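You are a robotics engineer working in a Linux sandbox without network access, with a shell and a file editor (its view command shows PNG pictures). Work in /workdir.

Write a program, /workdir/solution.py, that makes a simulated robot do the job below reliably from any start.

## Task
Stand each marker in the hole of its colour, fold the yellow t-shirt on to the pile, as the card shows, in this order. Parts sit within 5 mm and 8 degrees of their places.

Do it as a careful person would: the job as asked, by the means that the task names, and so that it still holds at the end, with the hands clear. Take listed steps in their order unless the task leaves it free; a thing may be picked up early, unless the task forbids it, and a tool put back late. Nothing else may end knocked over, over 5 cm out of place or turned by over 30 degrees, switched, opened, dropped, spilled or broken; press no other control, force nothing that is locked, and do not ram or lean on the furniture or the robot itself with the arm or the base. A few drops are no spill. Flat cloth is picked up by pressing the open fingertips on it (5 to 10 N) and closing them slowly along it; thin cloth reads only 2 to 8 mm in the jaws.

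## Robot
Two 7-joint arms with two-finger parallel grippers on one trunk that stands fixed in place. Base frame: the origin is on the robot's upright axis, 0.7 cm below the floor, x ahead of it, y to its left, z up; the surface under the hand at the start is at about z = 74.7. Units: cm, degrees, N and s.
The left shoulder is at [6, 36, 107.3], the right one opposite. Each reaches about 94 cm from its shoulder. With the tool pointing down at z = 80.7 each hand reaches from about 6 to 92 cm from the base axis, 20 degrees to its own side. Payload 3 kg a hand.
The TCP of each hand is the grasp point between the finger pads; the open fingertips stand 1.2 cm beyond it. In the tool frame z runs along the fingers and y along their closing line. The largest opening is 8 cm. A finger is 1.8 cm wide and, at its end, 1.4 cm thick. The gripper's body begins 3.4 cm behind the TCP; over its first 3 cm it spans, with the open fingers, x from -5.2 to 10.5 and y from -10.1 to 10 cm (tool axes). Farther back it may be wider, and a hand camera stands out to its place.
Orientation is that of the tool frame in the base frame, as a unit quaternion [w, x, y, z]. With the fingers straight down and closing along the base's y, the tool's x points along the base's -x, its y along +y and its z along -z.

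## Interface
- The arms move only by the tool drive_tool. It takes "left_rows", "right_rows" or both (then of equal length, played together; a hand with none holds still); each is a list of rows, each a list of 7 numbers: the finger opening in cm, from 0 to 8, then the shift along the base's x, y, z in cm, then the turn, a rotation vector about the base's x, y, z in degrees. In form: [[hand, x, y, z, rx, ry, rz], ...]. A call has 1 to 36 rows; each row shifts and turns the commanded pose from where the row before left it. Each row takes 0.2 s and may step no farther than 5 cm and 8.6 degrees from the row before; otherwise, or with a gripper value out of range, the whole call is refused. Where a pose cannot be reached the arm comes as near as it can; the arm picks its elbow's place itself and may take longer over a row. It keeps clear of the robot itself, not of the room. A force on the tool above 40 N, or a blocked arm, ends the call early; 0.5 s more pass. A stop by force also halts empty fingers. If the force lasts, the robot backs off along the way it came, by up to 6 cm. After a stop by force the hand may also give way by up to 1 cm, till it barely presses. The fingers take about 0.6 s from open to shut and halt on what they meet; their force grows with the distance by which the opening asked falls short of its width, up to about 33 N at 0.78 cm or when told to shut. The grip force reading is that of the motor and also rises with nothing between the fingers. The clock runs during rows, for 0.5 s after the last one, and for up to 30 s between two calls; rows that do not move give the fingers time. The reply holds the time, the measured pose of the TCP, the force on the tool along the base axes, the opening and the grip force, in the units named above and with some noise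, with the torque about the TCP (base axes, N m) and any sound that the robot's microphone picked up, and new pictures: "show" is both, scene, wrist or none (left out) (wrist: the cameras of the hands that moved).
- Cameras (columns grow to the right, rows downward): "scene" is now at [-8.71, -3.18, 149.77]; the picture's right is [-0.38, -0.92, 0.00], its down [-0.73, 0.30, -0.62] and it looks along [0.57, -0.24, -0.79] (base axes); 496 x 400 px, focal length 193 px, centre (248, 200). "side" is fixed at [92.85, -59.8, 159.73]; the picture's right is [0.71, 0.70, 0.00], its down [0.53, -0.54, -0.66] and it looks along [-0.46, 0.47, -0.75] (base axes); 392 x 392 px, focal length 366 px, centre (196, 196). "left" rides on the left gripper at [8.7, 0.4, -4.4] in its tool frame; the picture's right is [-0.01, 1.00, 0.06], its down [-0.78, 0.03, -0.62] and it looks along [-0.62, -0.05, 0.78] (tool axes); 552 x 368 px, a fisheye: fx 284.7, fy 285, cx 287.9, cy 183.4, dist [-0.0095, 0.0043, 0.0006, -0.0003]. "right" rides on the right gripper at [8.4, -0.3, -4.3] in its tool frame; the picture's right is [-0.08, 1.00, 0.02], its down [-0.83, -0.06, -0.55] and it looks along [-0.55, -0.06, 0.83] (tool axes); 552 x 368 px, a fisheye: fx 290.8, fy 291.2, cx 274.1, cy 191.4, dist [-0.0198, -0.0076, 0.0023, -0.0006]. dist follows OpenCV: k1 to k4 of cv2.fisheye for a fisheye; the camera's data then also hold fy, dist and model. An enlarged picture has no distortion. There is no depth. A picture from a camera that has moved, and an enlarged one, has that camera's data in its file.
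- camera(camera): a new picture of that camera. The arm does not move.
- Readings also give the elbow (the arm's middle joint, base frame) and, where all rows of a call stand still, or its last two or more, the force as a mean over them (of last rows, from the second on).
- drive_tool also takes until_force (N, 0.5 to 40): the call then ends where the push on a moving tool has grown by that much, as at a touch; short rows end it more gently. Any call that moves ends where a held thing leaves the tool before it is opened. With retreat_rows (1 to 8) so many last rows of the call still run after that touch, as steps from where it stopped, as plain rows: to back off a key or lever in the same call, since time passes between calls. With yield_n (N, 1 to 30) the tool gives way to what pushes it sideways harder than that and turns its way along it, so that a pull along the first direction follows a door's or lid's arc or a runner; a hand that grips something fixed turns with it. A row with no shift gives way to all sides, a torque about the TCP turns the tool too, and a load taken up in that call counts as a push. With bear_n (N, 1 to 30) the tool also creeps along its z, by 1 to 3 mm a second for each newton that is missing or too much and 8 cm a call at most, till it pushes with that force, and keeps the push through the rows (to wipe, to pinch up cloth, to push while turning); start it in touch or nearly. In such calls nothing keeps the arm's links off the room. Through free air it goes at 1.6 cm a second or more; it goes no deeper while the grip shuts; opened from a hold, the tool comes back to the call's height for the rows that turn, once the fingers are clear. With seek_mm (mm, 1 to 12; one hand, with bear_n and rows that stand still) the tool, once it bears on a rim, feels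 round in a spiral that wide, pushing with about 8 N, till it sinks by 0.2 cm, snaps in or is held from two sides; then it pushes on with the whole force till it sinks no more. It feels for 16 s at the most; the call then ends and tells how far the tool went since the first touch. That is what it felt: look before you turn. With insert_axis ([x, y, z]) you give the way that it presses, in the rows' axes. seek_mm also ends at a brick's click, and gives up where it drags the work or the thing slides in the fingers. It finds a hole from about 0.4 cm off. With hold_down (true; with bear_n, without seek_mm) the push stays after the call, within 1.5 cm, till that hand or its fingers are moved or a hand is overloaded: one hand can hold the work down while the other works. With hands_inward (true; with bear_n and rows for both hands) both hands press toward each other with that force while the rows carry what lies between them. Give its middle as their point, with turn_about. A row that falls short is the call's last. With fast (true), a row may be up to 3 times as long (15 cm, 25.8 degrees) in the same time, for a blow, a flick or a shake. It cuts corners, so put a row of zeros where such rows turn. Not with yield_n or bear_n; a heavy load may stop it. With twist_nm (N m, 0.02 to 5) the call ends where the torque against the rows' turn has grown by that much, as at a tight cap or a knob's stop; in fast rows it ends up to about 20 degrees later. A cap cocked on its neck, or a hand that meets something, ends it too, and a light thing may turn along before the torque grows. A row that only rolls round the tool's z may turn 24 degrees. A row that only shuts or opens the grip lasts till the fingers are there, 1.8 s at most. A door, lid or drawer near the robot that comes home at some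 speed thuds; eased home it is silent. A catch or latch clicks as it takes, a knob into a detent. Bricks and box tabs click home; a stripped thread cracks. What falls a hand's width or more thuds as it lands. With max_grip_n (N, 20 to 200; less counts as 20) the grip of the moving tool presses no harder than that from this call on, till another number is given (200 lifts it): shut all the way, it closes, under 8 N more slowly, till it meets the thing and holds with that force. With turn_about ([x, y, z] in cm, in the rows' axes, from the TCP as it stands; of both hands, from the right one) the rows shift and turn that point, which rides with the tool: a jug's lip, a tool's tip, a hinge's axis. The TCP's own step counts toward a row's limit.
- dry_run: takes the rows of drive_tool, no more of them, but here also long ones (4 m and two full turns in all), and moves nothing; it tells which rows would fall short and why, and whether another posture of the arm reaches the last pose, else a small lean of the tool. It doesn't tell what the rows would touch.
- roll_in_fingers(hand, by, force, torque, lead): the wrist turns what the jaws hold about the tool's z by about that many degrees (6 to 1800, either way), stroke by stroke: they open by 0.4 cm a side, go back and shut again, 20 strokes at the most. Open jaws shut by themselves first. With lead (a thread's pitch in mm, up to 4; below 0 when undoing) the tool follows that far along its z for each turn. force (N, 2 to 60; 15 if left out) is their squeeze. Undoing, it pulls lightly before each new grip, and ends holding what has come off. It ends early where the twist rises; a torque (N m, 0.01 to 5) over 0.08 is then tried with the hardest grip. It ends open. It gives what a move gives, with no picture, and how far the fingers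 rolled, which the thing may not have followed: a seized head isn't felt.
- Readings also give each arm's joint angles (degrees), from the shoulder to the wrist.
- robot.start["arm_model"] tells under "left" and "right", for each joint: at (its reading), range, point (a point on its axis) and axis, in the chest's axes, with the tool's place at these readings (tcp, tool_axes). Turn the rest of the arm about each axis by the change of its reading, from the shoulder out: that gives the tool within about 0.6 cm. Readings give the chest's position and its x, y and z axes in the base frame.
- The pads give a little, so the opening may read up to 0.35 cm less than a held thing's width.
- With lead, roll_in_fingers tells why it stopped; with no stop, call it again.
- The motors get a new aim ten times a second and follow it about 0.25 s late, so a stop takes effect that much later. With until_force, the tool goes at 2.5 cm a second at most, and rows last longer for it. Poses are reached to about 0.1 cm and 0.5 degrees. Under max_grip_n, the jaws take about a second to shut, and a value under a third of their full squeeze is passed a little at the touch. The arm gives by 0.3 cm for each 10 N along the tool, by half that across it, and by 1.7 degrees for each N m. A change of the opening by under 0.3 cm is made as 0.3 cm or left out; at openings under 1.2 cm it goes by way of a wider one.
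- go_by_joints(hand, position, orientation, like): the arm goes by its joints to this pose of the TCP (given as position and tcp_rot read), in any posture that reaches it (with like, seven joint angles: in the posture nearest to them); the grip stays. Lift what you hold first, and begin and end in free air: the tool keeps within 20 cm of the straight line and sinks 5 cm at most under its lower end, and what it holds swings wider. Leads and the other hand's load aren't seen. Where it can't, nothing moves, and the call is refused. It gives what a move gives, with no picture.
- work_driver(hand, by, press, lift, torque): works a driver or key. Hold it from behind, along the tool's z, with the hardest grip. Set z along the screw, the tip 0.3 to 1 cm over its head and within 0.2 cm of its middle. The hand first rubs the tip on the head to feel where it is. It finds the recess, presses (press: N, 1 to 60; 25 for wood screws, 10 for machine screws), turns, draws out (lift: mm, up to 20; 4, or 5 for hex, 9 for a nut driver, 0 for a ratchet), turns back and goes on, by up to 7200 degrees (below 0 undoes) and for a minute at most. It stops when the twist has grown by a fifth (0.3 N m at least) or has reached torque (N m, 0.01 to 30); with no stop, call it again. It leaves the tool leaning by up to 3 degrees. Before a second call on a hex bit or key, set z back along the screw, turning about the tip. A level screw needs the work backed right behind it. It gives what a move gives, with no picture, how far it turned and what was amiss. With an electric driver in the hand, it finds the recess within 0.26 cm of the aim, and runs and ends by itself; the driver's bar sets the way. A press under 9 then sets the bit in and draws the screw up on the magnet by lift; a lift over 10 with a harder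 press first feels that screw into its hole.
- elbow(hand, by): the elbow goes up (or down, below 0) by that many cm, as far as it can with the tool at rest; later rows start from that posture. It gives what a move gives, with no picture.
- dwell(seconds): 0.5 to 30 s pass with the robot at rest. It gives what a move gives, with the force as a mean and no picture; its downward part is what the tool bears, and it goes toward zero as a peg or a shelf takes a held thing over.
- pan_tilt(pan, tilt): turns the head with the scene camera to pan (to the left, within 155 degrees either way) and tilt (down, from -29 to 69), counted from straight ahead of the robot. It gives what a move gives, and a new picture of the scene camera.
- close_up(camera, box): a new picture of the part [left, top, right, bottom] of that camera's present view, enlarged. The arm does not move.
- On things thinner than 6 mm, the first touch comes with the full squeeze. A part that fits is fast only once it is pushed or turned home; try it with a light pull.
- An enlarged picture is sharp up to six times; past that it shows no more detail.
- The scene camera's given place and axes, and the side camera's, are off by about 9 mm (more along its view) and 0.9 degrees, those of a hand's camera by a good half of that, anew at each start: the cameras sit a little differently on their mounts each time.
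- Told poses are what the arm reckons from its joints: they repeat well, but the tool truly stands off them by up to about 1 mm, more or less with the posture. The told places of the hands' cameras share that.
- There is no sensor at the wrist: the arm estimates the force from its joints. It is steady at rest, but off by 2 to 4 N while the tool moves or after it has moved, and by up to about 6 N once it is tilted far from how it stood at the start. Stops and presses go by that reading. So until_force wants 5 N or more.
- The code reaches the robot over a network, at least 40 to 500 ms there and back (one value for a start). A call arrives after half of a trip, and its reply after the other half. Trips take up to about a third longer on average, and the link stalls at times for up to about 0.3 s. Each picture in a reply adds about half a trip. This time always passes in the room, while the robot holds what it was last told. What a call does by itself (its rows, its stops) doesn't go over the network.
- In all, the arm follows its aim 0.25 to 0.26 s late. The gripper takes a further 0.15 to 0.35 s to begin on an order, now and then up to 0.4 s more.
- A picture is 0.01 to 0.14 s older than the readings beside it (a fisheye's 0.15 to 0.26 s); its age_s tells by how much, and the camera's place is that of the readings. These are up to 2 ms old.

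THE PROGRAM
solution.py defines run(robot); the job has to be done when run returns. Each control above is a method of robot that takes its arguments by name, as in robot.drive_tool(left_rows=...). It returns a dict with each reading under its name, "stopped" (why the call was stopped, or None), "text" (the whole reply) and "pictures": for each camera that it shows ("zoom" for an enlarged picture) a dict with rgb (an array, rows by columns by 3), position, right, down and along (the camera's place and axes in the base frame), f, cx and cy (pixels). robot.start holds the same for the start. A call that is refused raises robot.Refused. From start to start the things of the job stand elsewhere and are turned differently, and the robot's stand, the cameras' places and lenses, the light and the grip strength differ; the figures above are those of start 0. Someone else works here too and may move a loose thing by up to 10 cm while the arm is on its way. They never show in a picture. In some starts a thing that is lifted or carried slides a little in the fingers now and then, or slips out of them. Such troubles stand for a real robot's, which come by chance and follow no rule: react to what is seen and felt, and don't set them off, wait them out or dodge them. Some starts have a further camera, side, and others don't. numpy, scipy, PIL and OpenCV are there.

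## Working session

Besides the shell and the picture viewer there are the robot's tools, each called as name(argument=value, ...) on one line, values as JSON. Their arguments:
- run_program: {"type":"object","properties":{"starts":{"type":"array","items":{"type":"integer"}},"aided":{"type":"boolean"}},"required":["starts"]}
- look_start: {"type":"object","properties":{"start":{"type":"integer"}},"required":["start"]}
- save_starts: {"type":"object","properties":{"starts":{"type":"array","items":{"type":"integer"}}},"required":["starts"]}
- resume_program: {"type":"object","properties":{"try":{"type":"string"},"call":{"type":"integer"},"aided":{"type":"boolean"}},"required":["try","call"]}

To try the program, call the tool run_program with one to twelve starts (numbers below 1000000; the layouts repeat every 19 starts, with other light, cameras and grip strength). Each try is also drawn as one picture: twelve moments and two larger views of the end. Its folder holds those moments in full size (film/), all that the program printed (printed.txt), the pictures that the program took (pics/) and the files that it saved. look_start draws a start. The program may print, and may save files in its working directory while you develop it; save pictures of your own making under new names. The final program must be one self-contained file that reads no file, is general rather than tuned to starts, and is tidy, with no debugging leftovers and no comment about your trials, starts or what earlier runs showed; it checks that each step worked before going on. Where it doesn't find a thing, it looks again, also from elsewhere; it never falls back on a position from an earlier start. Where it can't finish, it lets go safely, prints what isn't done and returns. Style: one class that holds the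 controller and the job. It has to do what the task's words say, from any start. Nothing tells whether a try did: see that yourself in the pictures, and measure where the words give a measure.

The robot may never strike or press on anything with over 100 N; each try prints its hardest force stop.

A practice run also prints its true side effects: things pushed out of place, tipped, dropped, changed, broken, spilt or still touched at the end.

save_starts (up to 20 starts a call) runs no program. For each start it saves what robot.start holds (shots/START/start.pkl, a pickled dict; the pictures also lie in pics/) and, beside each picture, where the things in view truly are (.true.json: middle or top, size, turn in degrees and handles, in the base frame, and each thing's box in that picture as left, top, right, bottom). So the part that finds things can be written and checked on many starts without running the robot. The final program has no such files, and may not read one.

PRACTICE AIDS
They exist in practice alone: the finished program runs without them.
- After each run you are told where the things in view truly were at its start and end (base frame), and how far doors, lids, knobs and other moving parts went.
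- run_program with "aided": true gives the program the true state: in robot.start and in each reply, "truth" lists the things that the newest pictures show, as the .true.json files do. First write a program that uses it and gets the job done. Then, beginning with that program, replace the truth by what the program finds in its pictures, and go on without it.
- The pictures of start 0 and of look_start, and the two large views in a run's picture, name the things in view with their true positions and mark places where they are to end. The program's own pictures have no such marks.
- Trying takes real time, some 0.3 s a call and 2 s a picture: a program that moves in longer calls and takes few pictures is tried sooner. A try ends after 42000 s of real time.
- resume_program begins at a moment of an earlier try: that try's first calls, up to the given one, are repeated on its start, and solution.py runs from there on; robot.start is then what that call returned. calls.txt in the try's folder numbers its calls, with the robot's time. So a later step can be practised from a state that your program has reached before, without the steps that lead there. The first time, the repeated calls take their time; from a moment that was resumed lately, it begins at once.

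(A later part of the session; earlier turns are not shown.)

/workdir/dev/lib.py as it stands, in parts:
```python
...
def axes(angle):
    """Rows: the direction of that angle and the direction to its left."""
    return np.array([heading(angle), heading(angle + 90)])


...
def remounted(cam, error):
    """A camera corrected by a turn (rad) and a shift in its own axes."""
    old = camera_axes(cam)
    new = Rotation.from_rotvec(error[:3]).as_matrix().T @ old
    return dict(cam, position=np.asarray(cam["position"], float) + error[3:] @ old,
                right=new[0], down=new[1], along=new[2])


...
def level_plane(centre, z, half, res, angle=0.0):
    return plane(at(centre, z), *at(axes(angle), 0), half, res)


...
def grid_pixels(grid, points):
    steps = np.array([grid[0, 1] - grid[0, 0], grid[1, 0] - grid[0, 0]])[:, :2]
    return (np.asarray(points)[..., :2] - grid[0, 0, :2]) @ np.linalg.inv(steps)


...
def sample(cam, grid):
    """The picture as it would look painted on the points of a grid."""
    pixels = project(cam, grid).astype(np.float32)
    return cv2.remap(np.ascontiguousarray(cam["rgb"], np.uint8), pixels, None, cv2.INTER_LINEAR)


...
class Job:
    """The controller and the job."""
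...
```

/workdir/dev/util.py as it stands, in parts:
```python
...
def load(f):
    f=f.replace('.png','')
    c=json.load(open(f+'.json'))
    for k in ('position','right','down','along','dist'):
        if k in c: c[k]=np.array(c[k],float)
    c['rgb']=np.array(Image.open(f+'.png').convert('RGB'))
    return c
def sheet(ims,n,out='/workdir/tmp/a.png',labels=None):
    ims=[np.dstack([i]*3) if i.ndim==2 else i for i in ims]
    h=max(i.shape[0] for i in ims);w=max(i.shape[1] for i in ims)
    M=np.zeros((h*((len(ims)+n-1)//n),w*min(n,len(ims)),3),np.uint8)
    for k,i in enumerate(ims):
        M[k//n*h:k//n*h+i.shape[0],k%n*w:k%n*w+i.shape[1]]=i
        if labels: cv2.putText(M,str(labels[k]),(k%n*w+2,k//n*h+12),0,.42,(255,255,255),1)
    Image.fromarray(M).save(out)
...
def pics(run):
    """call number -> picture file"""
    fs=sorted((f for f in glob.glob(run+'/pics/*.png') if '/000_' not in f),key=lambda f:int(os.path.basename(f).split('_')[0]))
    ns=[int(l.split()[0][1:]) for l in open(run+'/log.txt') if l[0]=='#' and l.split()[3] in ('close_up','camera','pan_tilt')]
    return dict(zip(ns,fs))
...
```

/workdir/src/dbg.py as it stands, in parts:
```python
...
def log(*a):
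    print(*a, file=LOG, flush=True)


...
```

View /workdir/tmp/a.png

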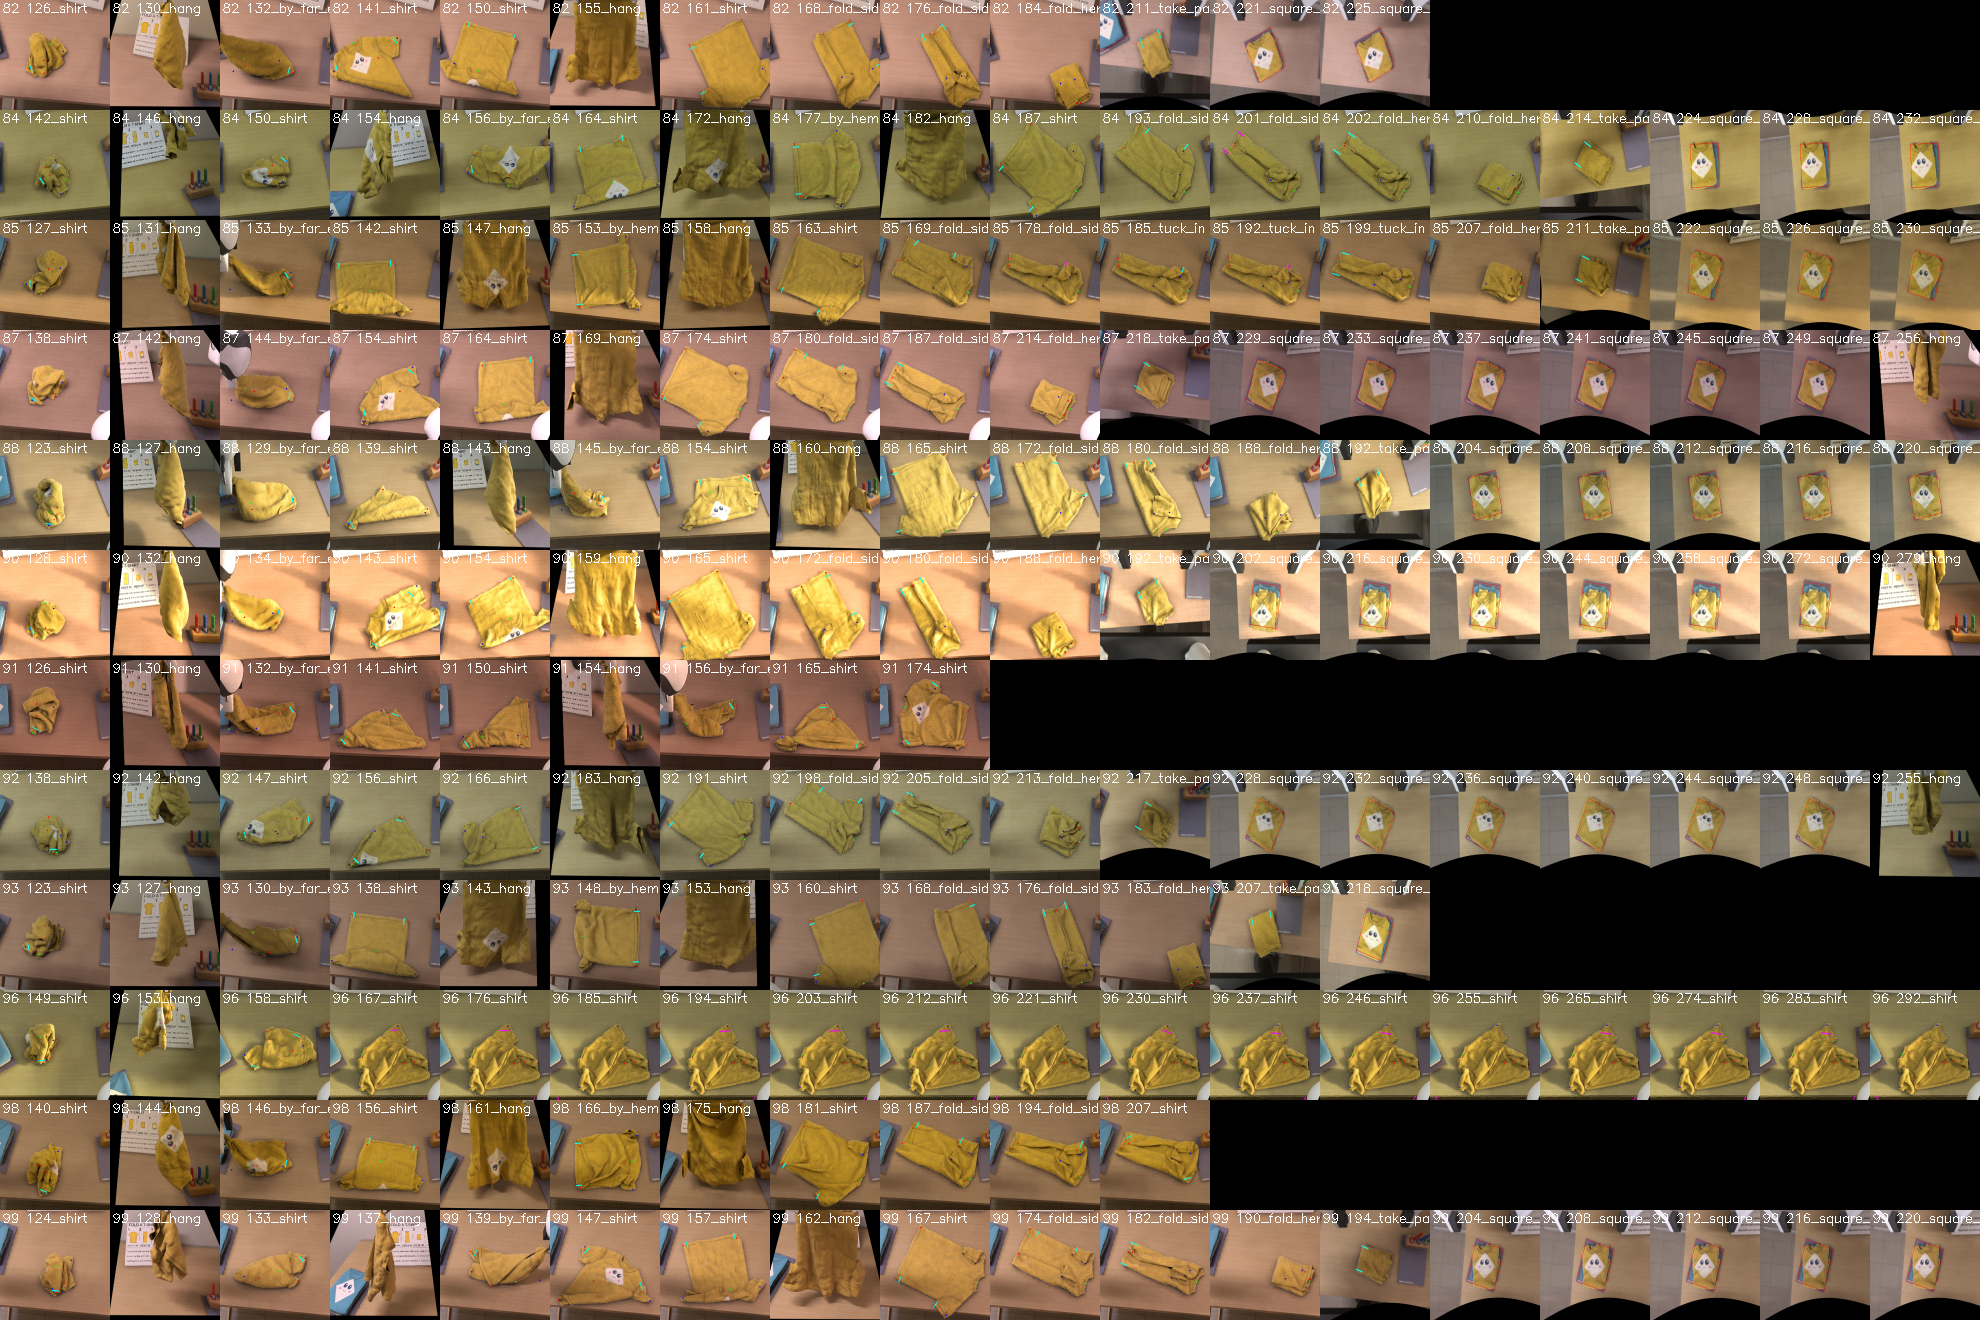

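```bash
cd /workdir/dev; cat > vp.py <<'EOF'
# first and last square_up picture of each run, in the pile's frame
from util import *
import pickle
from lib import *
ims=[];lab=[]
for run in sys.argv[1:]:
    fs=sorted(glob.glob(run+'/v*_square_up.png'))
    if not fs: continue
    P=pics(run)
    for f in (fs[0],fs[-1]):
        n=int(f.split('/v')[-1].split('_')[0]); j=Job.__new__(Job); j.__dict__.update(pickle.load(open(f'{run}/state_{n}.pkl','rb')))
        cam=remounted(load(P[n]),j.mount['left']); g=level_plane(j.pile.middle,j.table+6,(15.5,14),.1,j.pile.angle); im=sample(cam,g)
        im=np.clip(im*(190/np.percentile(im,90)),0,255).astype(np.uint8)
        cc=j.pile.middle+np.array([[1,1],[1,-1],[-1,-1],[-1,1]])*[j.pile.length/2,j.pile.width/2]@axes(j.pile.angle)
        cv2.polylines(im,[grid_pixels(g,cc).round().astype(np.int32)],True,(255,0,0),1); ims.append(im); lab.append(run.split('start')[1]+' %d %.1fx%.1f'%(n,j.pile.length,j.pile.width))
sheet(ims,6,labels=lab)
EOF
python3 vp.py ../runs/031_*
```

```text
(no output)
```

View /workdir/tmp/a.png

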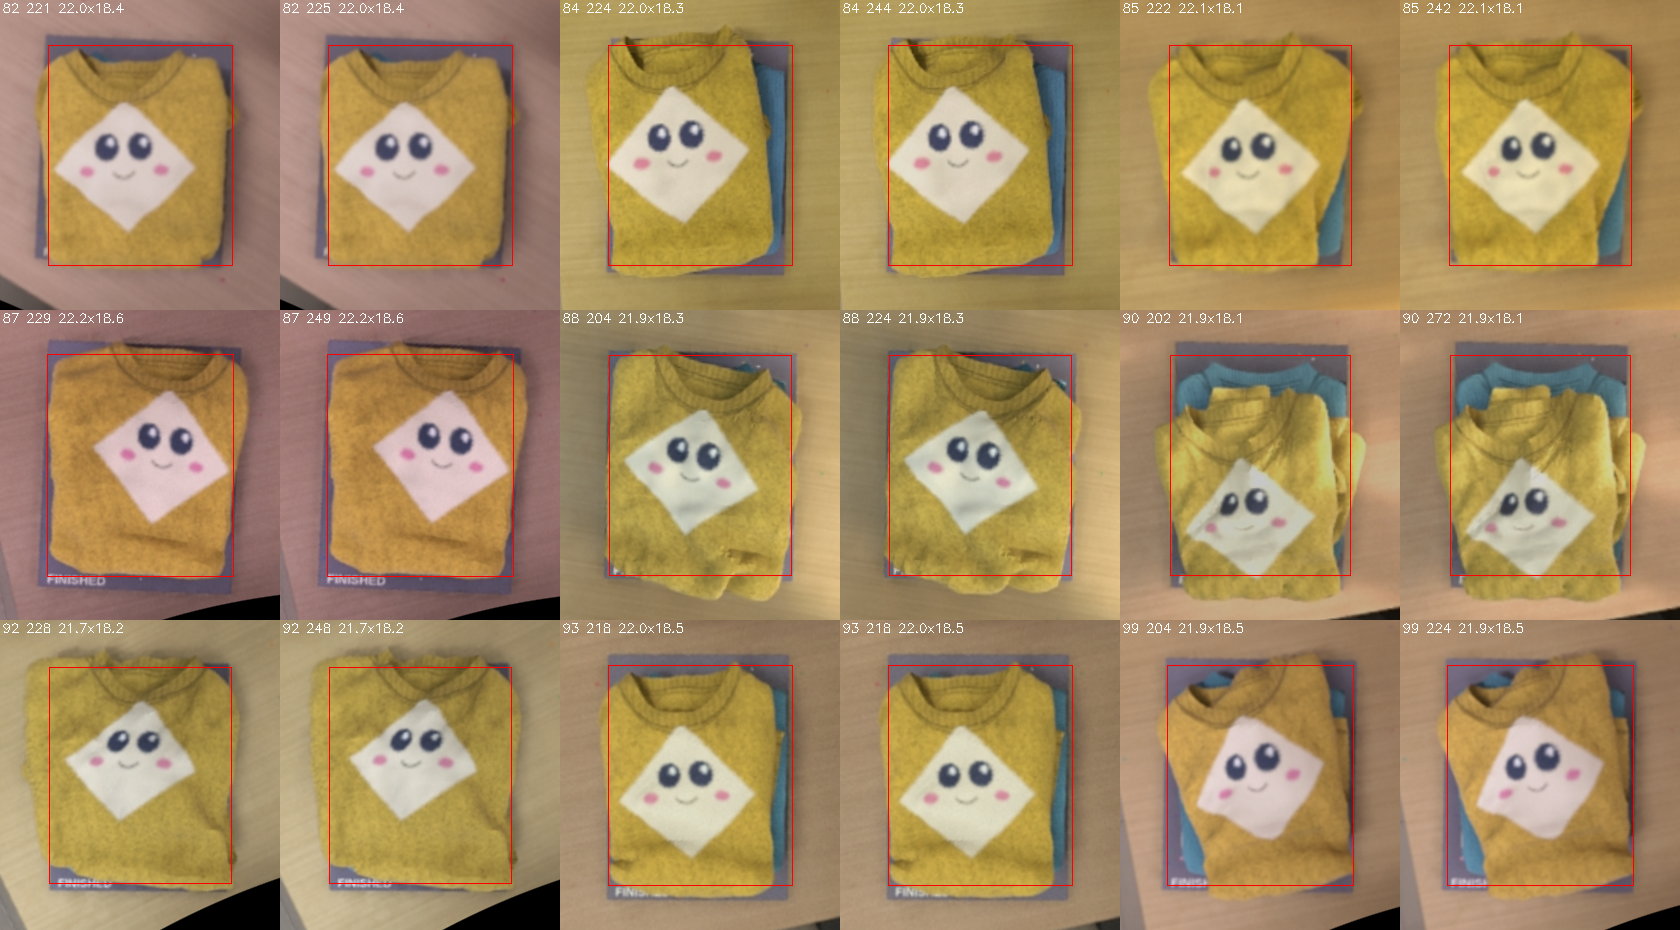

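```bash
cd /workdir; cat vb.py; python3 vb.py 0.2 4 runs/031_start{82,93,84,85,87,88,90,92,98,99}
```

```text
# vb.py res ncol run... : the folding stages in the body's frame
import sys; sys.path.insert(0,'/workdir/dev')
from util import *; from lib import *; import re
res=float(sys.argv[1]); ims=[];L=[]; per=int(sys.argv[2])
for r in sys.argv[3:]:
    j=job_of(r); P=pics(r); n=0; seen=[]; body=None; want=False
    for l in open(r+'/log.txt'):
        if l[0]=='#': n=int(l.split()[0][1:])
        elif l.startswith('seen'):
            tag=l.split()[1]; t=eval(l[l.index('{'):]) if '{' in l else None
            if tag.startswith('spread'): seen=[]; want=True
            seen.append((n,tag,t))
        elif l.startswith('box') and want: body=[float(x) for x in re.findall(r'-?[0-9.]+',l)]; want=False
    if not body: continue
    for k,(n,tag,t) in enumerate((seen+[(0,0,0)]*9)[:per]):
        g=level_plane(body[:2],j.table+.8,(25,22 if k<2 else 15),res,body[2])
        if not n: ims.append(np.zeros(g.shape,np.uint8)); continue
        im=sample(remounted(load(P[n]),j.mount['scene']),g); im=np.clip(im*(115/im.mean()),0,255).astype(np.uint8); w=im.shape[1]
        for y in (-9.15,0,9.15): im[::4,int(w/2-y/res)]=(255,0,0)
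        for i,c in enumerate(t['own_corners']+[t['neck']] if t else []): cv2.circle(im,grid_pixels(g,np.array(c)).round().astype(int).tolist(),2,[(255,0,0),(255,0,0),(0,0,255),(0,0,255),(0,255,0)][i],-1)
        cv2.putText(im,f"{r.split('start')[1]} {n}",(2,12),0,.42,(255,255,255),1); ims.append(im)
rows=[np.hstack(ims[i:i+per]) for i in range(0,len(ims),per)]; sheet(rows,max(1,2000//rows[0].shape[1]))
```

View /workdir/tmp/a.png

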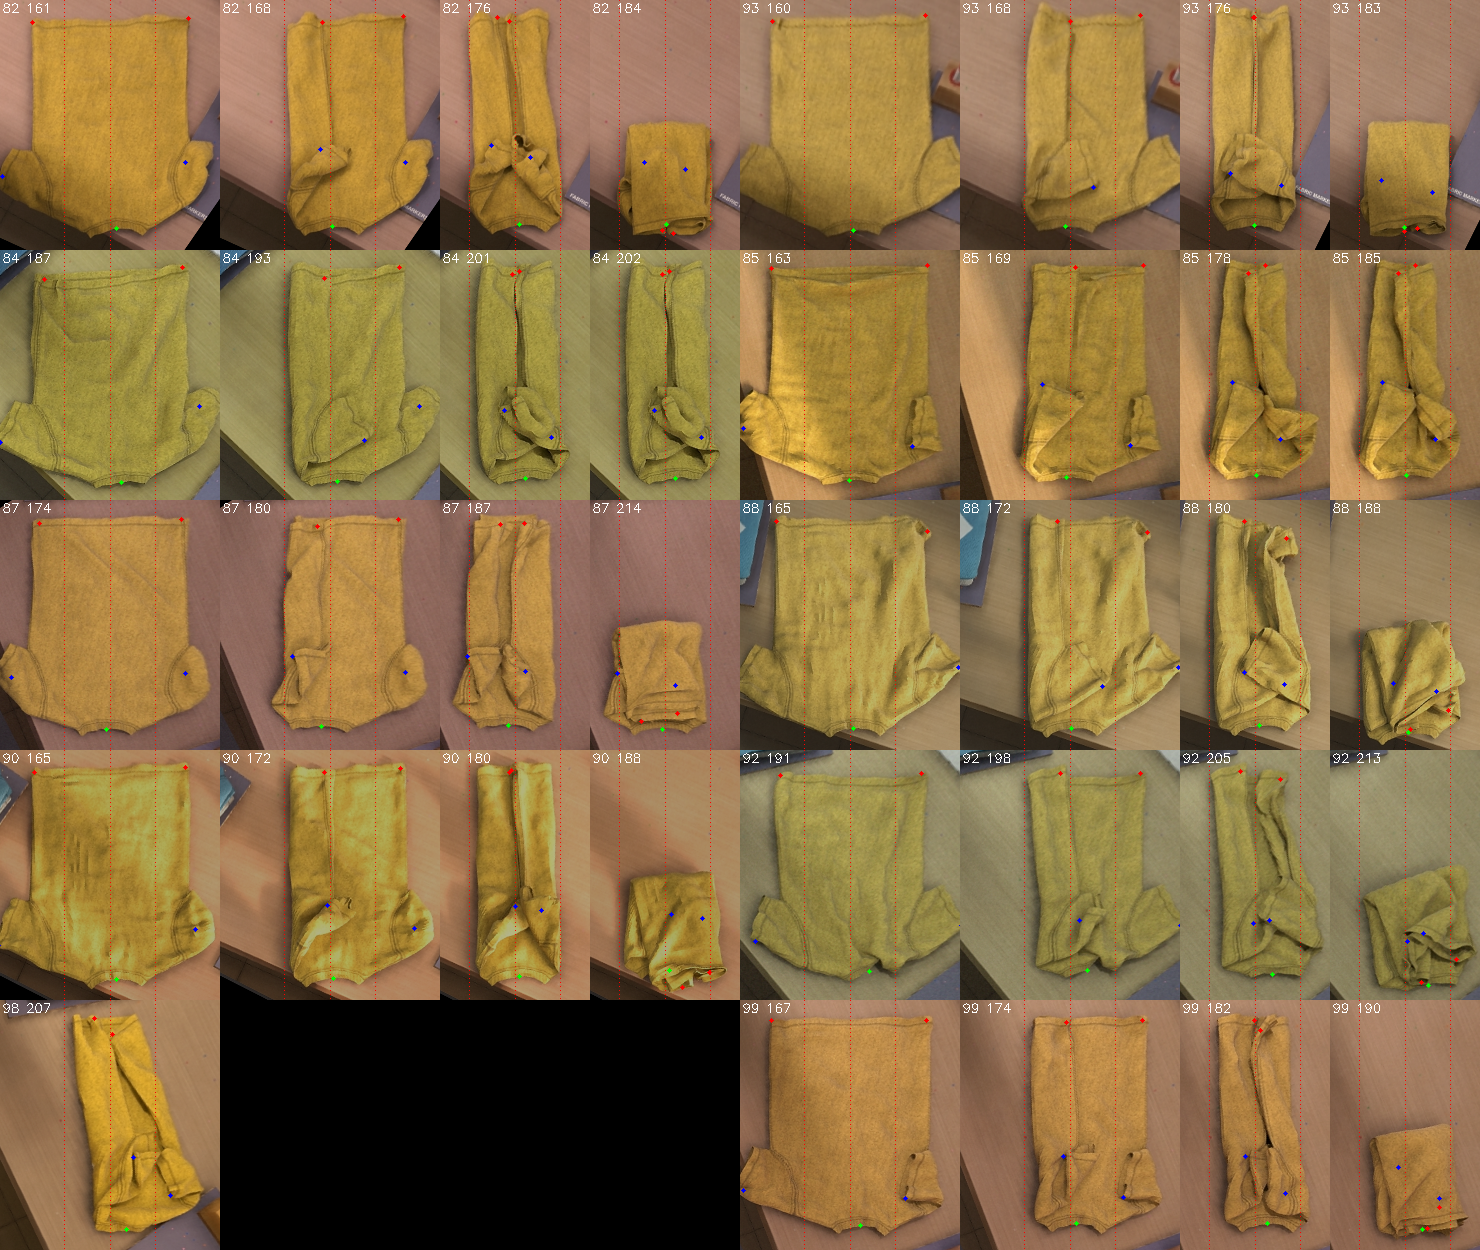

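```bash
cd /workdir; cat ml.sh; grep "^pile" runs/031_start93/log.txt | cut -c1-200; ./ml.sh runs/031_start93 186 246 | cut -c1-190
```

```text
#!/bin/bash
grep -E "^#" $1/log.txt | sed -n $2,$3p | grep -v -E "close_up|camera " | sed -E 's/ t=[0-9.]* real=[0-9]*//; s/drive_tool //; s/<<lambda>//;s/<stand_markers//; s/ F\[[^]]*\]//g; s/stopped in row//; s/\((right|left) hand\): the force on the tool//; s/, /,/g' | if [ -z "$4" ]; then sed -E 's/ q\[[^]]*\]//g'; else cat; fi | cut -c1-190
pile namespace(middle=array([57.11, 57.81]), angle=-23.02549743652341, length=22.090700149536133, width=18.5345458984375, rims={-1: np.float64(14.299999999999999), 1: np.float64(14.1)}) middle [57.4  
pile namespace(middle=array([57.08, 57.78]), angle=-22.619834899902344, length=22.080005645751953, width=18.51691246032715, rims={-1: np.float64(14.299999999999999), 1: np.float64(14.1)}) middle [57.4
pile namespace(middle=array([54.81, 43.12]), angle=-18.43495178222659, length=22.009458541870117, width=18.4803524017334, rims={-1: np.float64(14.299999999999999), 1: np.float64(14.1)}) middle [52.2  
#186 travel<from_above<view l[62.73,57.81,105.51] gap8.01 
#188 travel<come_to<draw_board l[44.17,63.16,76.11] gap8.01 
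#189 draw_board<slide_pile<lay_on_pile l[44.12,63.11,75.3] gap8.01 STOP  4  passed its limit at 52 N (the readings are from after the stop); the commanded pose is now the mea
#190 draw_board<slide_pile<lay_on_pile l[44.17,63.11,75.32] gap8.01 STOP  2  passed its limit at 41 N (the readings are from after the stop); the commanded pose is now the mea
#191 draw_board<slide_pile<lay_on_pile l[41.75,47.78,75.29] gap7.98 
#192 draw_board<slide_pile<lay_on_pile l[39.79,48.46,81.99] gap8.01 
#193 travel<from_above<view l[60.01,42.28,105.3] gap8.01 
#195 travel<from_above<view l[60.52,44.38,105.3] gap8.01 
#197 travel<come_to<draw_board l[67.67,39.05,75.93] gap8.01 
#198 draw_board<slide_pile<lay_on_pile l[67.66,39.07,75.39] gap8.01 STOP  4  changed by as much as was asked; the commanded pose now lies on the row's line,as far along as th
#199 draw_board<slide_pile<lay_on_pile l[67.58,39.09,75.38] gap7.98 
#200 draw_board<slide_pile<lay_on_pile l[67.11,37.17,75.37] gap7.98 
#201 draw_board<slide_pile<lay_on_pile l[68.61,36.44,81.63] gap8.01 
#202 travel<from_above<view l[59.73,42.26,104.78] gap8.01 
#204 travel<from_above<look_at_pile l[59.88,42.85,104.8] gap8.01 
#206 travel<from_above<shirt_from_above l[44.02,0.87,104.83] gap8.01 
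#208 travel<come_to<pinch l[45.99,9.38,75.18] gap4.26 r[49.66,-2.58,75.2] gap4.26 
#209 gather<pinch<pinch l[46.02,9.44,75.28] gap0.81 r[49.7,-2.55,75.07] gap0.72 
#210 carry<take_packet<lay_on_pile l[40.32,7.82,103.99] gap0.72 r[42.0,-4.63,103.87] gap0.66 
#211 carry<lay_on_pile<fold_shirt l[68.99,45.33,103.55] gap0.72 r[64.69,33.11,103.34] gap0.63 
#212 carry<lay_on_pile<fold_shirt l[49.08,51.94,80.63] gap0.72 r[44.83,39.6,80.51] gap0.63 
#213 let_go<lay_on_pile<fold_shirt l[46.62,52.78,93.04] gap3.51 r[42.4,40.37,92.85] gap3.54 
#214 travel<park<let_go l[30.08,48.21,119.85] gap7.77 r[29.85,-47.96,119.67] gap8.01 
#215 go_by_joints unwind<park<let_go l[30.01,47.99,120.03] gap7.77 
#216 go_by_joints unwind<park<let_go r[30.01,-48.02,120.01] gap8.01 
#217 travel<from_above<shirt_from_above l[60.39,43.07,105.48] gap7.77 
#219 travel<from_above<view l[60.38,43.07,105.49] gap7.77 
#221 travel<come_to<draw_board l[41.47,47.52,76.08] gap7.77 
#222 draw_board<slide_pile<fold_shirt l[41.51,47.53,75.3] gap7.77 STOP  5  changed by as much as was asked; the commanded pose now lies on the row's line,as far along as th
#223 draw_board<slide_pile<fold_shirt l[41.52,47.53,75.28] gap7.77 
#224 draw_board<slide_pile<fold_shirt l[43.94,61.96,75.1] gap7.83 
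#225 draw_board<slide_pile<fold_shirt l[42.09,62.83,81.65] gap7.77 
#226 travel<from_above<view l[62.75,57.94,105.15] gap7.77 
#228 travel<from_above<view l[61.48,52.22,105.17] gap7.77 
#230 travel<come_to<draw_board l[42.62,56.62,75.74] gap7.77 
#231 draw_board<slide_pile<fold_shirt l[42.58,56.57,75.44] gap7.77 STOP  3  changed by as much as was asked; the commanded pose now lies on the row's line,as far along as th
#232 draw_board<slide_pile<fold_shirt l[42.61,56.6,75.34] gap7.77 
#233 draw_board<slide_pile<fold_shirt l[44.0,62.0,75.3] gap7.83 
#234 draw_board<slide_pile<fold_shirt l[42.15,62.82,81.87] gap7.77 
#235 travel<from_above<view l[62.65,57.95,105.15] gap7.77 
#237 travel<from_above<view l[62.72,55.71,105.18] gap7.77 
#239 travel<come_to<draw_board l[43.85,60.06,75.73] gap7.77 
#240 draw_board<slide_pile<fold_shirt l[43.83,60.07,75.4] gap7.77 STOP  4  changed by as much as was asked; the commanded pose now lies on the row's line,as far along as th
#241 draw_board<slide_pile<fold_shirt l[43.89,60.11,75.33] gap7.77 
#242 draw_board<slide_pile<fold_shirt l[43.98,62.1,75.3] gap7.8 
#243 draw_board<slide_pile<fold_shirt l[42.1,62.77,81.78] gap7.77 
#244 travel<from_above<view l[62.67,57.78,105.1] gap7.77 
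#246 travel<park<put_down l[29.93,48.03,119.48] gap7.77 
```

```bash
cd /workdir; grep -E "^#(188|189|190|191|222|223|224) " runs/031_start93/log.txt | cut -c1-200; ./ml.sh runs/031_start82 186 276 | grep -v "travel<from" | cut -c1-150; cd dev; python3 - <<'EOF'
from util import *
ims=[];L=[]
for r,lo,hi in(('93',186,246),('82',186,276)):
    P=pics('../runs/031_start'+r)
    ns=[int(l.split()[0][1:]) for l in open(f'../runs/031_start{r}/log.txt') if l[0]=='#' and 'from_above<view' in l]
    for n in sorted(set(k+1 for k in ns)&set(P)): ims.append(cv2.resize(load(P[n])['rgb'],(368,245))); L.append(f'{r} {n}')
sheet(ims,5,labels=L)
EOF
```

```text
#188 t=477.3 real=2754 drive_tool travel<come_to<draw_board l[44.17, 63.16, 76.11] F[4.8, -2.3, -0.1] gap8.01 q[-45, 27, 12, 139, 63, 11, -119] 
#189 t=478.7 real=2758 drive_tool draw_board<slide_pile<lay_on_pile l[44.12, 63.11, 75.3] F[3.6, -2.9, -0.3] gap8.01 q[-45, 28, 13, 138, 64, 10, -120] STOP stopped in row 4 (left hand): the force on t
#190 t=479.7 real=2763 drive_tool draw_board<slide_pile<lay_on_pile l[44.17, 63.11, 75.32] F[4.5, -3.8, 0.4] gap8.01 q[-45, 28, 13, 138, 64, 10, -120] STOP stopped in row 2 (left hand): the force on t
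#191 t=483.7 real=2784 drive_tool draw_board<slide_pile<lay_on_pile l[41.75, 47.78, 75.29] F[4.3, 1.7, 10.6] gap7.98 q[-35, 25, 22, 144, 120, 3, -159] 
#222 t=565.1 real=3520 drive_tool draw_board<slide_pile<fold_shirt l[41.51, 47.53, 75.3] F[5.1, -2.5, 1.7] gap7.77 q[6, 23, -15, 148, 115, 15, -140] STOP stopped in row 5 (left hand): the force on the
#223 t=566.7 real=3548 drive_tool draw_board<slide_pile<fold_shirt l[41.52, 47.53, 75.28] F[2.3, -2.6, 13.6] gap7.77 q[5, 23, -15, 148, 114, 15, -140] 
#224 t=570.7 real=3611 drive_tool draw_board<slide_pile<fold_shirt l[43.94, 61.96, 75.1] F[3.5, -7.1, 15.6] gap7.83 q[-6, 30, -24, 137, 86, 25, -127] 
#189 travel<come_to<draw_board l[53.63,46.2,77.27] gap7.99 
#190 draw_board<slide_pile<lay_on_pile l[53.61,46.13,76.37] gap7.99 STOP  5  passed its limit at 40 N (the readings are from after the stop); the comm
#191 draw_board<slide_pile<lay_on_pile l[53.77,46.12,76.35] gap7.99 
#192 draw_board<slide_pile<lay_on_pile l[44.16,24.2,75.75] gap7.99 STOP  27  passed its limit at 40 N (the readings are from after the stop); the comm
#193 draw_board<slide_pile<lay_on_pile l[42.33,23.57,82.76] gap7.99 
#198 travel<come_to<draw_board l[68.47,36.36,77.33] gap7.99 
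#199 come_to<draw_board<slide_pile l[68.47,36.38,104.44] gap7.99 
#200 go_by_joints unwind<come_to<draw_board l[68.49,36.35,104.35] gap7.99 
#201 travel<come_to<draw_board l[68.49,36.31,77.4] gap7.99 
#202 draw_board<slide_pile<lay_on_pile l[68.6,36.32,76.38] gap7.99 STOP  6  changed by as much as was asked; the commanded pose now lies on the row's 
#203 draw_board<slide_pile<lay_on_pile l[68.47,36.28,76.37] gap7.96 
#204 draw_board<slide_pile<lay_on_pile l[67.04,30.98,76.37] gap7.99 
#205 draw_board<slide_pile<lay_on_pile l[68.76,31.54,82.81] gap7.99 
#212 travel<come_to<pinch l[45.89,5.75,76.27] gap4.25 r[50.34,-6.08,76.4] gap4.36 
#213 gather<pinch<pinch l[45.9,5.73,76.28] gap0.79 r[50.31,-5.93,76.25] gap0.9 
#214 carry<take_packet<lay_on_pile l[40.48,3.66,104.96] gap0.76 r[42.74,-8.83,105.01] gap0.83 
#215 carry<lay_on_pile<fold_shirt l[63.72,39.97,104.56] gap0.76 r[69.47,28.1,104.55] gap0.79 
#216 carry<lay_on_pile<fold_shirt l[44.83,30.75,81.57] gap0.76 r[50.6,18.86,81.67] gap0.79 
#217 let_go<lay_on_pile<fold_shirt l[42.65,29.66,93.97] gap3.46 r[48.49,17.74,93.98] gap3.49 
#218 travel<park<let_go l[29.83,48.0,119.58] gap7.78 r[29.87,-48.0,119.67] gap7.99 
#219 go_by_joints unwind<park<let_go r[30.01,-47.98,119.99] gap7.99 
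#222 travel<come_to<pat l[49.76,40.4,79.39] gap7.78 
#223 pat<square_up<square_up l[49.76,40.45,79.4] gap7.78 
#228 travel<come_to<draw_board l[43.94,23.01,76.94] gap7.78 
#229 come_to<draw_board<slide_pile l[43.96,23.02,104.03] gap7.78 
#230 go_by_joints unwind<come_to<draw_board l[44.18,23.0,104.36] gap7.78 
#231 travel<come_to<draw_board l[44.11,22.98,77.35] gap7.78 
#232 draw_board<slide_pile<fold_shirt l[44.15,22.94,76.41] gap7.92 STOP  5  changed by as much as was asked; the commanded pose now lies on the row's 
#233 draw_board<slide_pile<fold_shirt l[44.16,22.94,76.36] gap7.96 
#234 draw_board<slide_pile<fold_shirt l[54.72,44.82,76.35] gap7.99 
#235 draw_board<slide_pile<fold_shirt l[53.31,44.42,81.01] gap7.99 
#248 travel<come_to<draw_board l[52.27,44.25,86.85] gap7.99 
#249 travel<come_to<draw_board l[52.14,44.01,88.96] gap7.99 
#250 travel<come_to<draw_board l[51.21,37.77,91.19] gap7.99 
#251 travel<come_to<draw_board l[51.03,37.33,91.03] gap7.99 
#252 travel<come_to<draw_board l[50.82,36.9,90.87] gap7.99 
#265 travel<come_to<draw_board l[50.35,39.27,92.1] gap7.99 
#266 travel<come_to<draw_board l[50.25,39.57,92.05] gap7.99 
#267 travel<come_to<draw_board l[50.14,39.87,91.89] gap7.99 
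#268 travel<come_to<draw_board l[50.06,40.07,91.79] gap7.99 
#269 travel<come_to<draw_board l[50.04,40.28,91.7] gap7.99 
#276 travel<park<put_down l[50.35,40.99,92.9] gap7.99 
```

View /workdir/tmp/a.png

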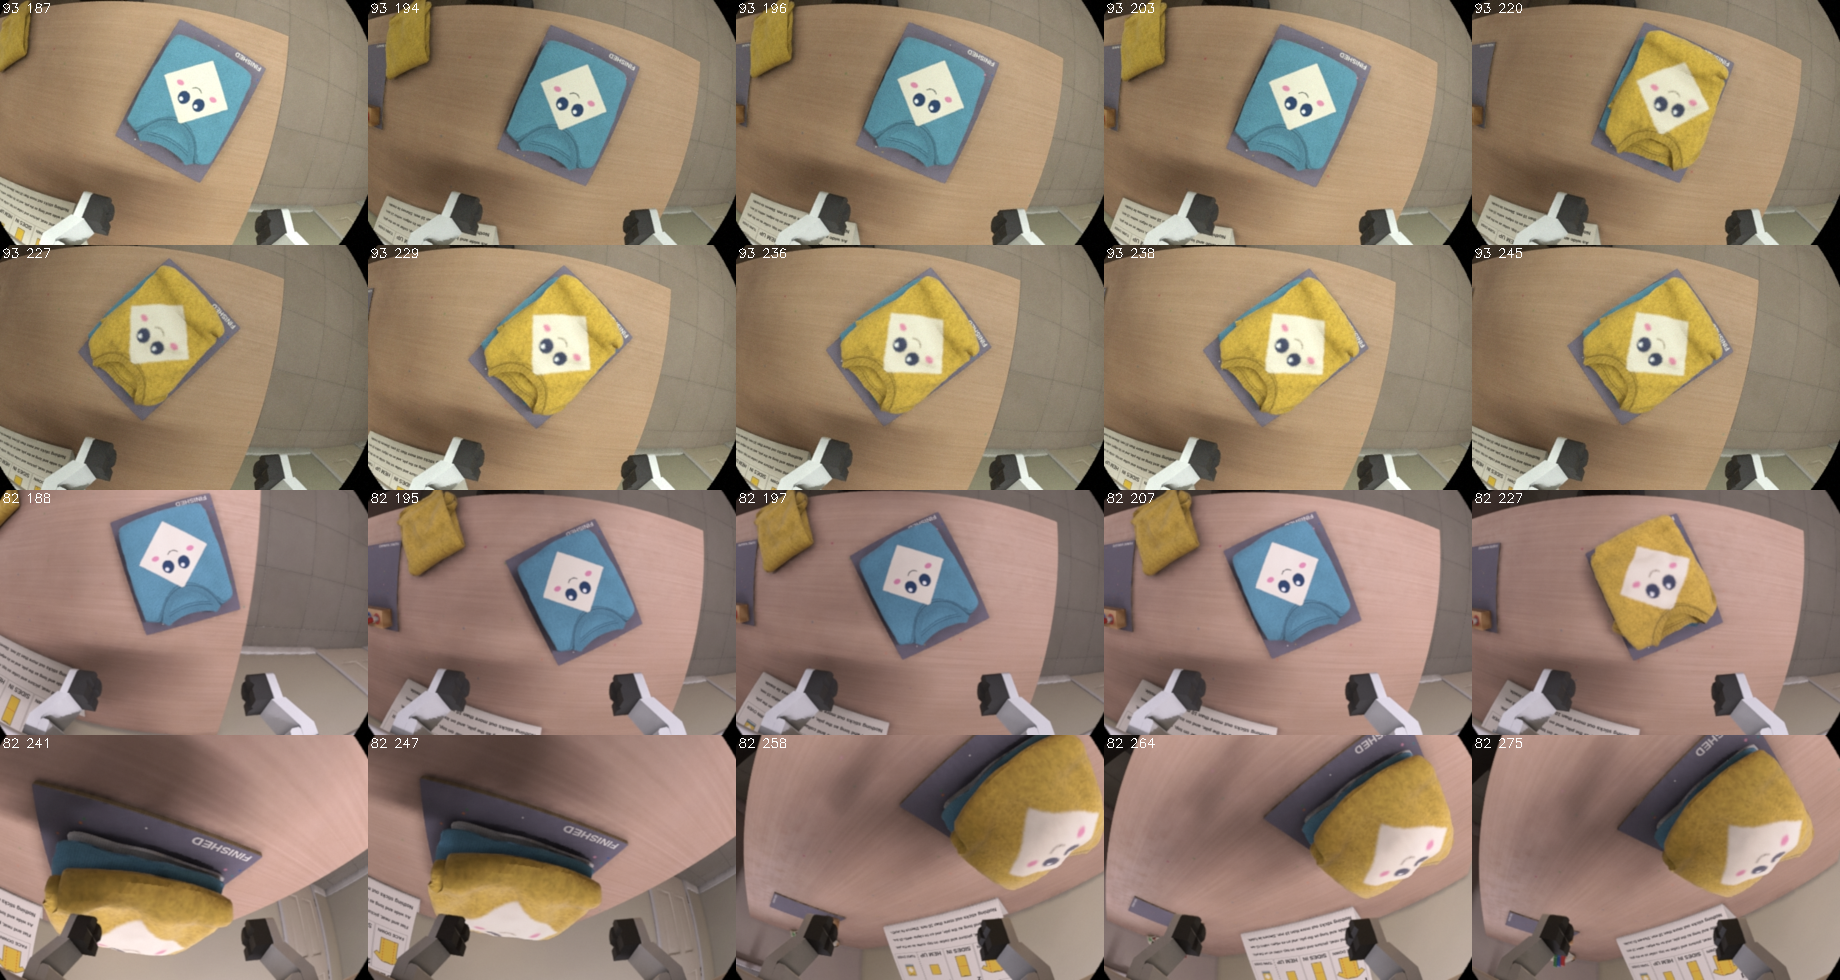

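```bash
cd /workdir; grep -E -A1 "^#(189|190|191|192|193|202|204|231|232|234|235|236|237|238|276|277) " runs/031_start82/log.txt | grep -v "^--" | sed -E 's/ t=[0-9.]* real=[0-9]*//; s/drive_tool //' | cut -c1-260 | uniq; grep -h "passed its limit" runs/0{27,28,29,30}_*/log.txt | sed -E 's/ t=[0-9.]* real=[0-9]*//; s/drive_tool //' | cut -c1-330; python3 -c "
import pickle; s=pickle.load(open('shots/1/start.pkl','rb')); m=s['arm_model']['left']; print(m if not isinstance(m,dict) else {k:v for k,v in m.items()})" | cut -c1-1200; ls dev
```

```text
#189 travel<come_to<draw_board l[53.63, 46.2, 77.27] F[-0.5, -0.5, -1.7] gap7.99 q[-2, 28, -14, 146, -26, -12, 31] 
#190 draw_board<slide_pile<lay_on_pile l[53.61, 46.13, 76.37] F[-0.5, -2.0, -2.0] gap7.99 q[-2, 30, -14, 145, -26, -13, 31] STOP stopped in row 5 (left hand): the force on the tool passed its limit at 40 N (the readings are from after the stop); the commanded 
   TEXT left joints allow a turn about the tool's z of: [300.0, -200.0] | stops so far: 1, the hardest at 40 N | stopped in row 5 (left hand): the force on the tool passed its limit at 40 N (the readings are from after the stop); the commanded pose is now the 
#191 draw_board<slide_pile<lay_on_pile l[53.77, 46.12, 76.35] F[-6.7, -1.3, 11.9] gap7.99 q[-2, 30, -14, 145, -25, -13, 31] 
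#192 draw_board<slide_pile<lay_on_pile l[44.16, 24.2, 75.75] F[0.0, -0.6, -2.3] gap7.99 q[52, 29, -24, 159, 11, -18, 40] STOP stopped in row 27 (left hand): the force on the tool passed its limit at 40 N (the readings are from after the stop); the commanded po
   TEXT left joints allow a turn about the tool's z of: [330.0, -140.0] | stops so far: 2, the hardest at 40 N | stopped in row 27 (left hand): the force on the tool passed its limit at 40 N (the readings are from after the stop); the commanded pose is now the
#193 draw_board<slide_pile<lay_on_pile l[42.33, 23.57, 82.76] F[-0.4, -0.7, -3.8] gap7.99 q[88, 16, -54, 165, 25, -6, 30] 
#194 travel<from_above<view l[60.98, 26.99, 106.65] F[-1.5, 1.0, -0.4] gap7.99 q[139, -33, -118, 90, -18, 99, 25] 
#202 draw_board<slide_pile<lay_on_pile l[68.6, 36.32, 76.38] F[-0.2, 0.0, 1.8] gap7.99 q[-10, 48, 9, 92, -2, 57, -162] STOP stopped in row 6 (left hand): the force on the tool changed by as much as was asked; the commanded pose now lies on the row's line, as f
#203 draw_board<slide_pile<lay_on_pile l[68.47, 36.28, 76.37] F[1.0, 0.3, 12.7] gap7.96 q[-9, 48, 9, 92, -2, 57, -162] 
#204 draw_board<slide_pile<lay_on_pile l[67.04, 30.98, 76.37] F[2.0, 4.9, 8.6] gap7.99 q[-6, 46, 11, 96, -2, 55, -158] 
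#205 draw_board<slide_pile<lay_on_pile l[68.76, 31.54, 82.81] F[-0.2, -0.1, -1.9] gap7.99 q[-8, 42, 12, 92, -1, 64, -158] 
#231 travel<come_to<draw_board l[44.11, 22.98, 77.35] F[-1.0, -1.5, -1.4] gap7.78 q[64, 29, -49, 150, -72, -9, 120] 
#232 draw_board<slide_pile<fold_shirt l[44.15, 22.94, 76.41] F[-0.1, -0.5, -0.3] gap7.92 q[67, 33, -51, 151, -62, -13, 112] STOP stopped in row 5 (left hand): the force on the tool changed by as much as was asked; the commanded pose now lies on the row's line,
#233 draw_board<slide_pile<fold_shirt l[44.16, 22.94, 76.36] F[-3.6, -0.5, 13.2] gap7.96 q[67, 34, -51, 151, -61, -14, 112] 
#234 draw_board<slide_pile<fold_shirt l[54.72, 44.82, 76.35] F[-2.8, -4.3, 5.1] gap7.99 q[20, 40, -41, 129, -88, -20, 108] 
#235 draw_board<slide_pile<fold_shirt l[53.31, 44.42, 81.01] F[0.5, 0.0, -3.6] gap7.99 q[40, 45, -62, 131, -93, -33, 119] 
   TEXT left hand out of reach, approached as far as the arm can: row 5 (row 5: joint 6, 7 at its end (1 is at the shoulder); short by 0.8 cm and 1.0 degrees) | left joints allow a turn about the tool's z of: [360.0, 0.0] | stops so far: 2, the hardest at 40 N
#236 travel<from_above<view l[53.2, 44.48, 82.08] F[0.8, -1.1, -3.5] gap7.99 q[40, 44, -63, 132, -94, -33, 119] 
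   TEXT left hand out of reach, approached as far as the arm can: row 1 (row 1: joint 6, 7 at its end (1 is at the shoulder); short by 2.4 cm and 1.0 degrees) | left joints allow a turn about the tool's z of: [360.0, 0.0] | stops so far: 2, the hardest at 40 N
#237 travel<from_above<view l[53.06, 44.58, 83.08] F[0.9, -1.0, -4.1] gap7.99 q[42, 42, -65, 132, -95, -33, 119] 
   TEXT left hand out of reach, approached as far as the arm can: row 1 (row 1: joint 6, 7 at its end (1 is at the shoulder); short by 3.6 cm and 1.0 degrees) | left joints allow a turn about the tool's z of: [360.0, 0.0] | stops so far: 2, the hardest at 40 N
#238 travel<from_above<view l[53.06, 44.68, 83.49] F[0.4, -0.3, -4.7] gap7.99 q[42, 42, -65, 133, -96, -33, 118] 
   TEXT left hand out of reach, approached as far as the arm can: row 1 (row 1: joint 6, 7 at its end (1 is at the shoulder); short by 3.4 cm and 3.0 degrees) | left joints allow a turn about the tool's z of: [360.0, 0.0] | stops so far: 2, the hardest at 40 N
#276 travel<park<put_down l[50.35, 40.99, 92.9] F[0.9, -0.5, -2.1] gap7.99 q[-27, 14, 14, 122, -164, -32, 103] 
   TEXT left hand out of reach, approached as far as the arm can: row 2 (row 2: joint 5, 6 at its end (1 is at the shoulder); short by 3.4 cm and 5.0 degrees) | left joints allow a turn about the tool's z of: [310.0, -20.0] | stops so far: 2, the hardest at 40
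#277 go_by_joints unwind<park<put_down l[30.02, 48.0, 119.99] F[-0.3, -0.1, -1.7] gap7.99 q[-25, -53, -1, 144, -1, 90, -26] 
#278 travel<from_above<look_at_pile l[86.8, 69.55, 108.31] F[0.8, 0.1, -4.7] gap7.99 q[-21, 62, -1, 28, -10, 63, -14] 
#106 pinch<pinch<fold_hem_up l[55.8, 7.21, 75.03] F[-0.5, -0.5, -0.5] gap3.19 q[33, 37, -3, 125, -10, 9, 29] r[67.13, 3.87, 74.73] F[-1.3, 0.6, 3.3] gap3.19 q[30, 72, 1, 48, 13, 75, -144] STOP stopped in row 5 (left hand): the force on the tool passed its limit at 40 N (the readings are from after the stop); the commanded pose i
   TEXT left joints allow a turn about the tool's z of: [280.0, -140.0] | right joints allow a turn about the tool's z of: [40.0, -70.0] | stops so far: 1, the hardest at 40 N | stopped in row 5 (left hand): the force on the tool passed its limit at 40 N (the readings are from after the stop); the commanded pose is now the measu
#59 travel<pinch<pinch l[59.02, -23.69, 75.45] F[0.3, 0.1, 0.8] gap3.57 q[54, 82, -18, 33, 19, 67, -92] r[38.47, -42.82, 77.15] F[0.8, -1.1, -0.5] gap3.57 q[-21, 14, 5, 159, -45, 17, -15] STOP stopped in row 27 (right hand): the force on the tool passed its limit at 41 N (the readings are from after the stop); the commanded pose
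   TEXT left joints allow a turn about the tool's z of: [120.0, -210.0] | right joints allow a turn about the tool's z of: [190.0, -200.0] | stops so far: 1, the hardest at 41 N | stopped in row 27 (right hand): the force on the tool passed its limit at 41 N (the readings are from after the stop); the commanded pose is now the m
{'at': [33.09, 1.67, 7.68, 114.5, -0.24, 63.84, 40.88], 'range': [[-164.0, 164.0], [-99.0, 99.0], [-164.0, 164.0], [6.0, 174.0], [-164.0, 164.0], [-33.0, 179.0], [-209.0, 119.0]], 'point': [[6.0, 36.0, 0.0], [6.0, 36.0, 0.0], [6.77, 35.5, 31.59], [13.02, 30.11, 31.35], [41.85, 5.2, 21.82], [41.85, 5.2, 21.82], [48.51, -0.56, 11.13]], 'axis': [[0.0, 0.0, -1.0], [0.546, 0.8378, 0.0], [-0.0245, 0.016, -0.9996], [0.653, 0.7574, -0.0039], [-0.6787, 0.5874, 0.4408], [0.6544, 0.7561, -0.0001], [0.0, 0.0001, 1.0]], 'slides': [False, False, False, False, False, False, False], 'tcp': [48.51, -0.56, 1.13], 'tool_axes': [[-1.0, 0.0, 0.0], [0.0, 1.0, -0.0001], [0.0, -0.0001, -1.0]]}
b38.py
b44.py
b47.py
base.py
cloth.py
e1.py
e2.py
e3.py
e4.py
e5.py
e6.py
ed.py
fake.py
full.py
kin.py
layouts.pkl
lays.pkl
lib.py
maps.pkl
mark.py
rehearse.py
t1.py
t10.py
t11.py
t12.py
t13.py
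t14.py
t15.py
t16.py
t17.py
t18.py
t19.py
t2.py
t20.py
t21.py
t22.py
t23.py
t3.py
t30.py
t31.py
t32.py
t4.py
t5.py
t6.py
t7.py
t8.py
t9.py
util.py
vp.py
x1.py
```

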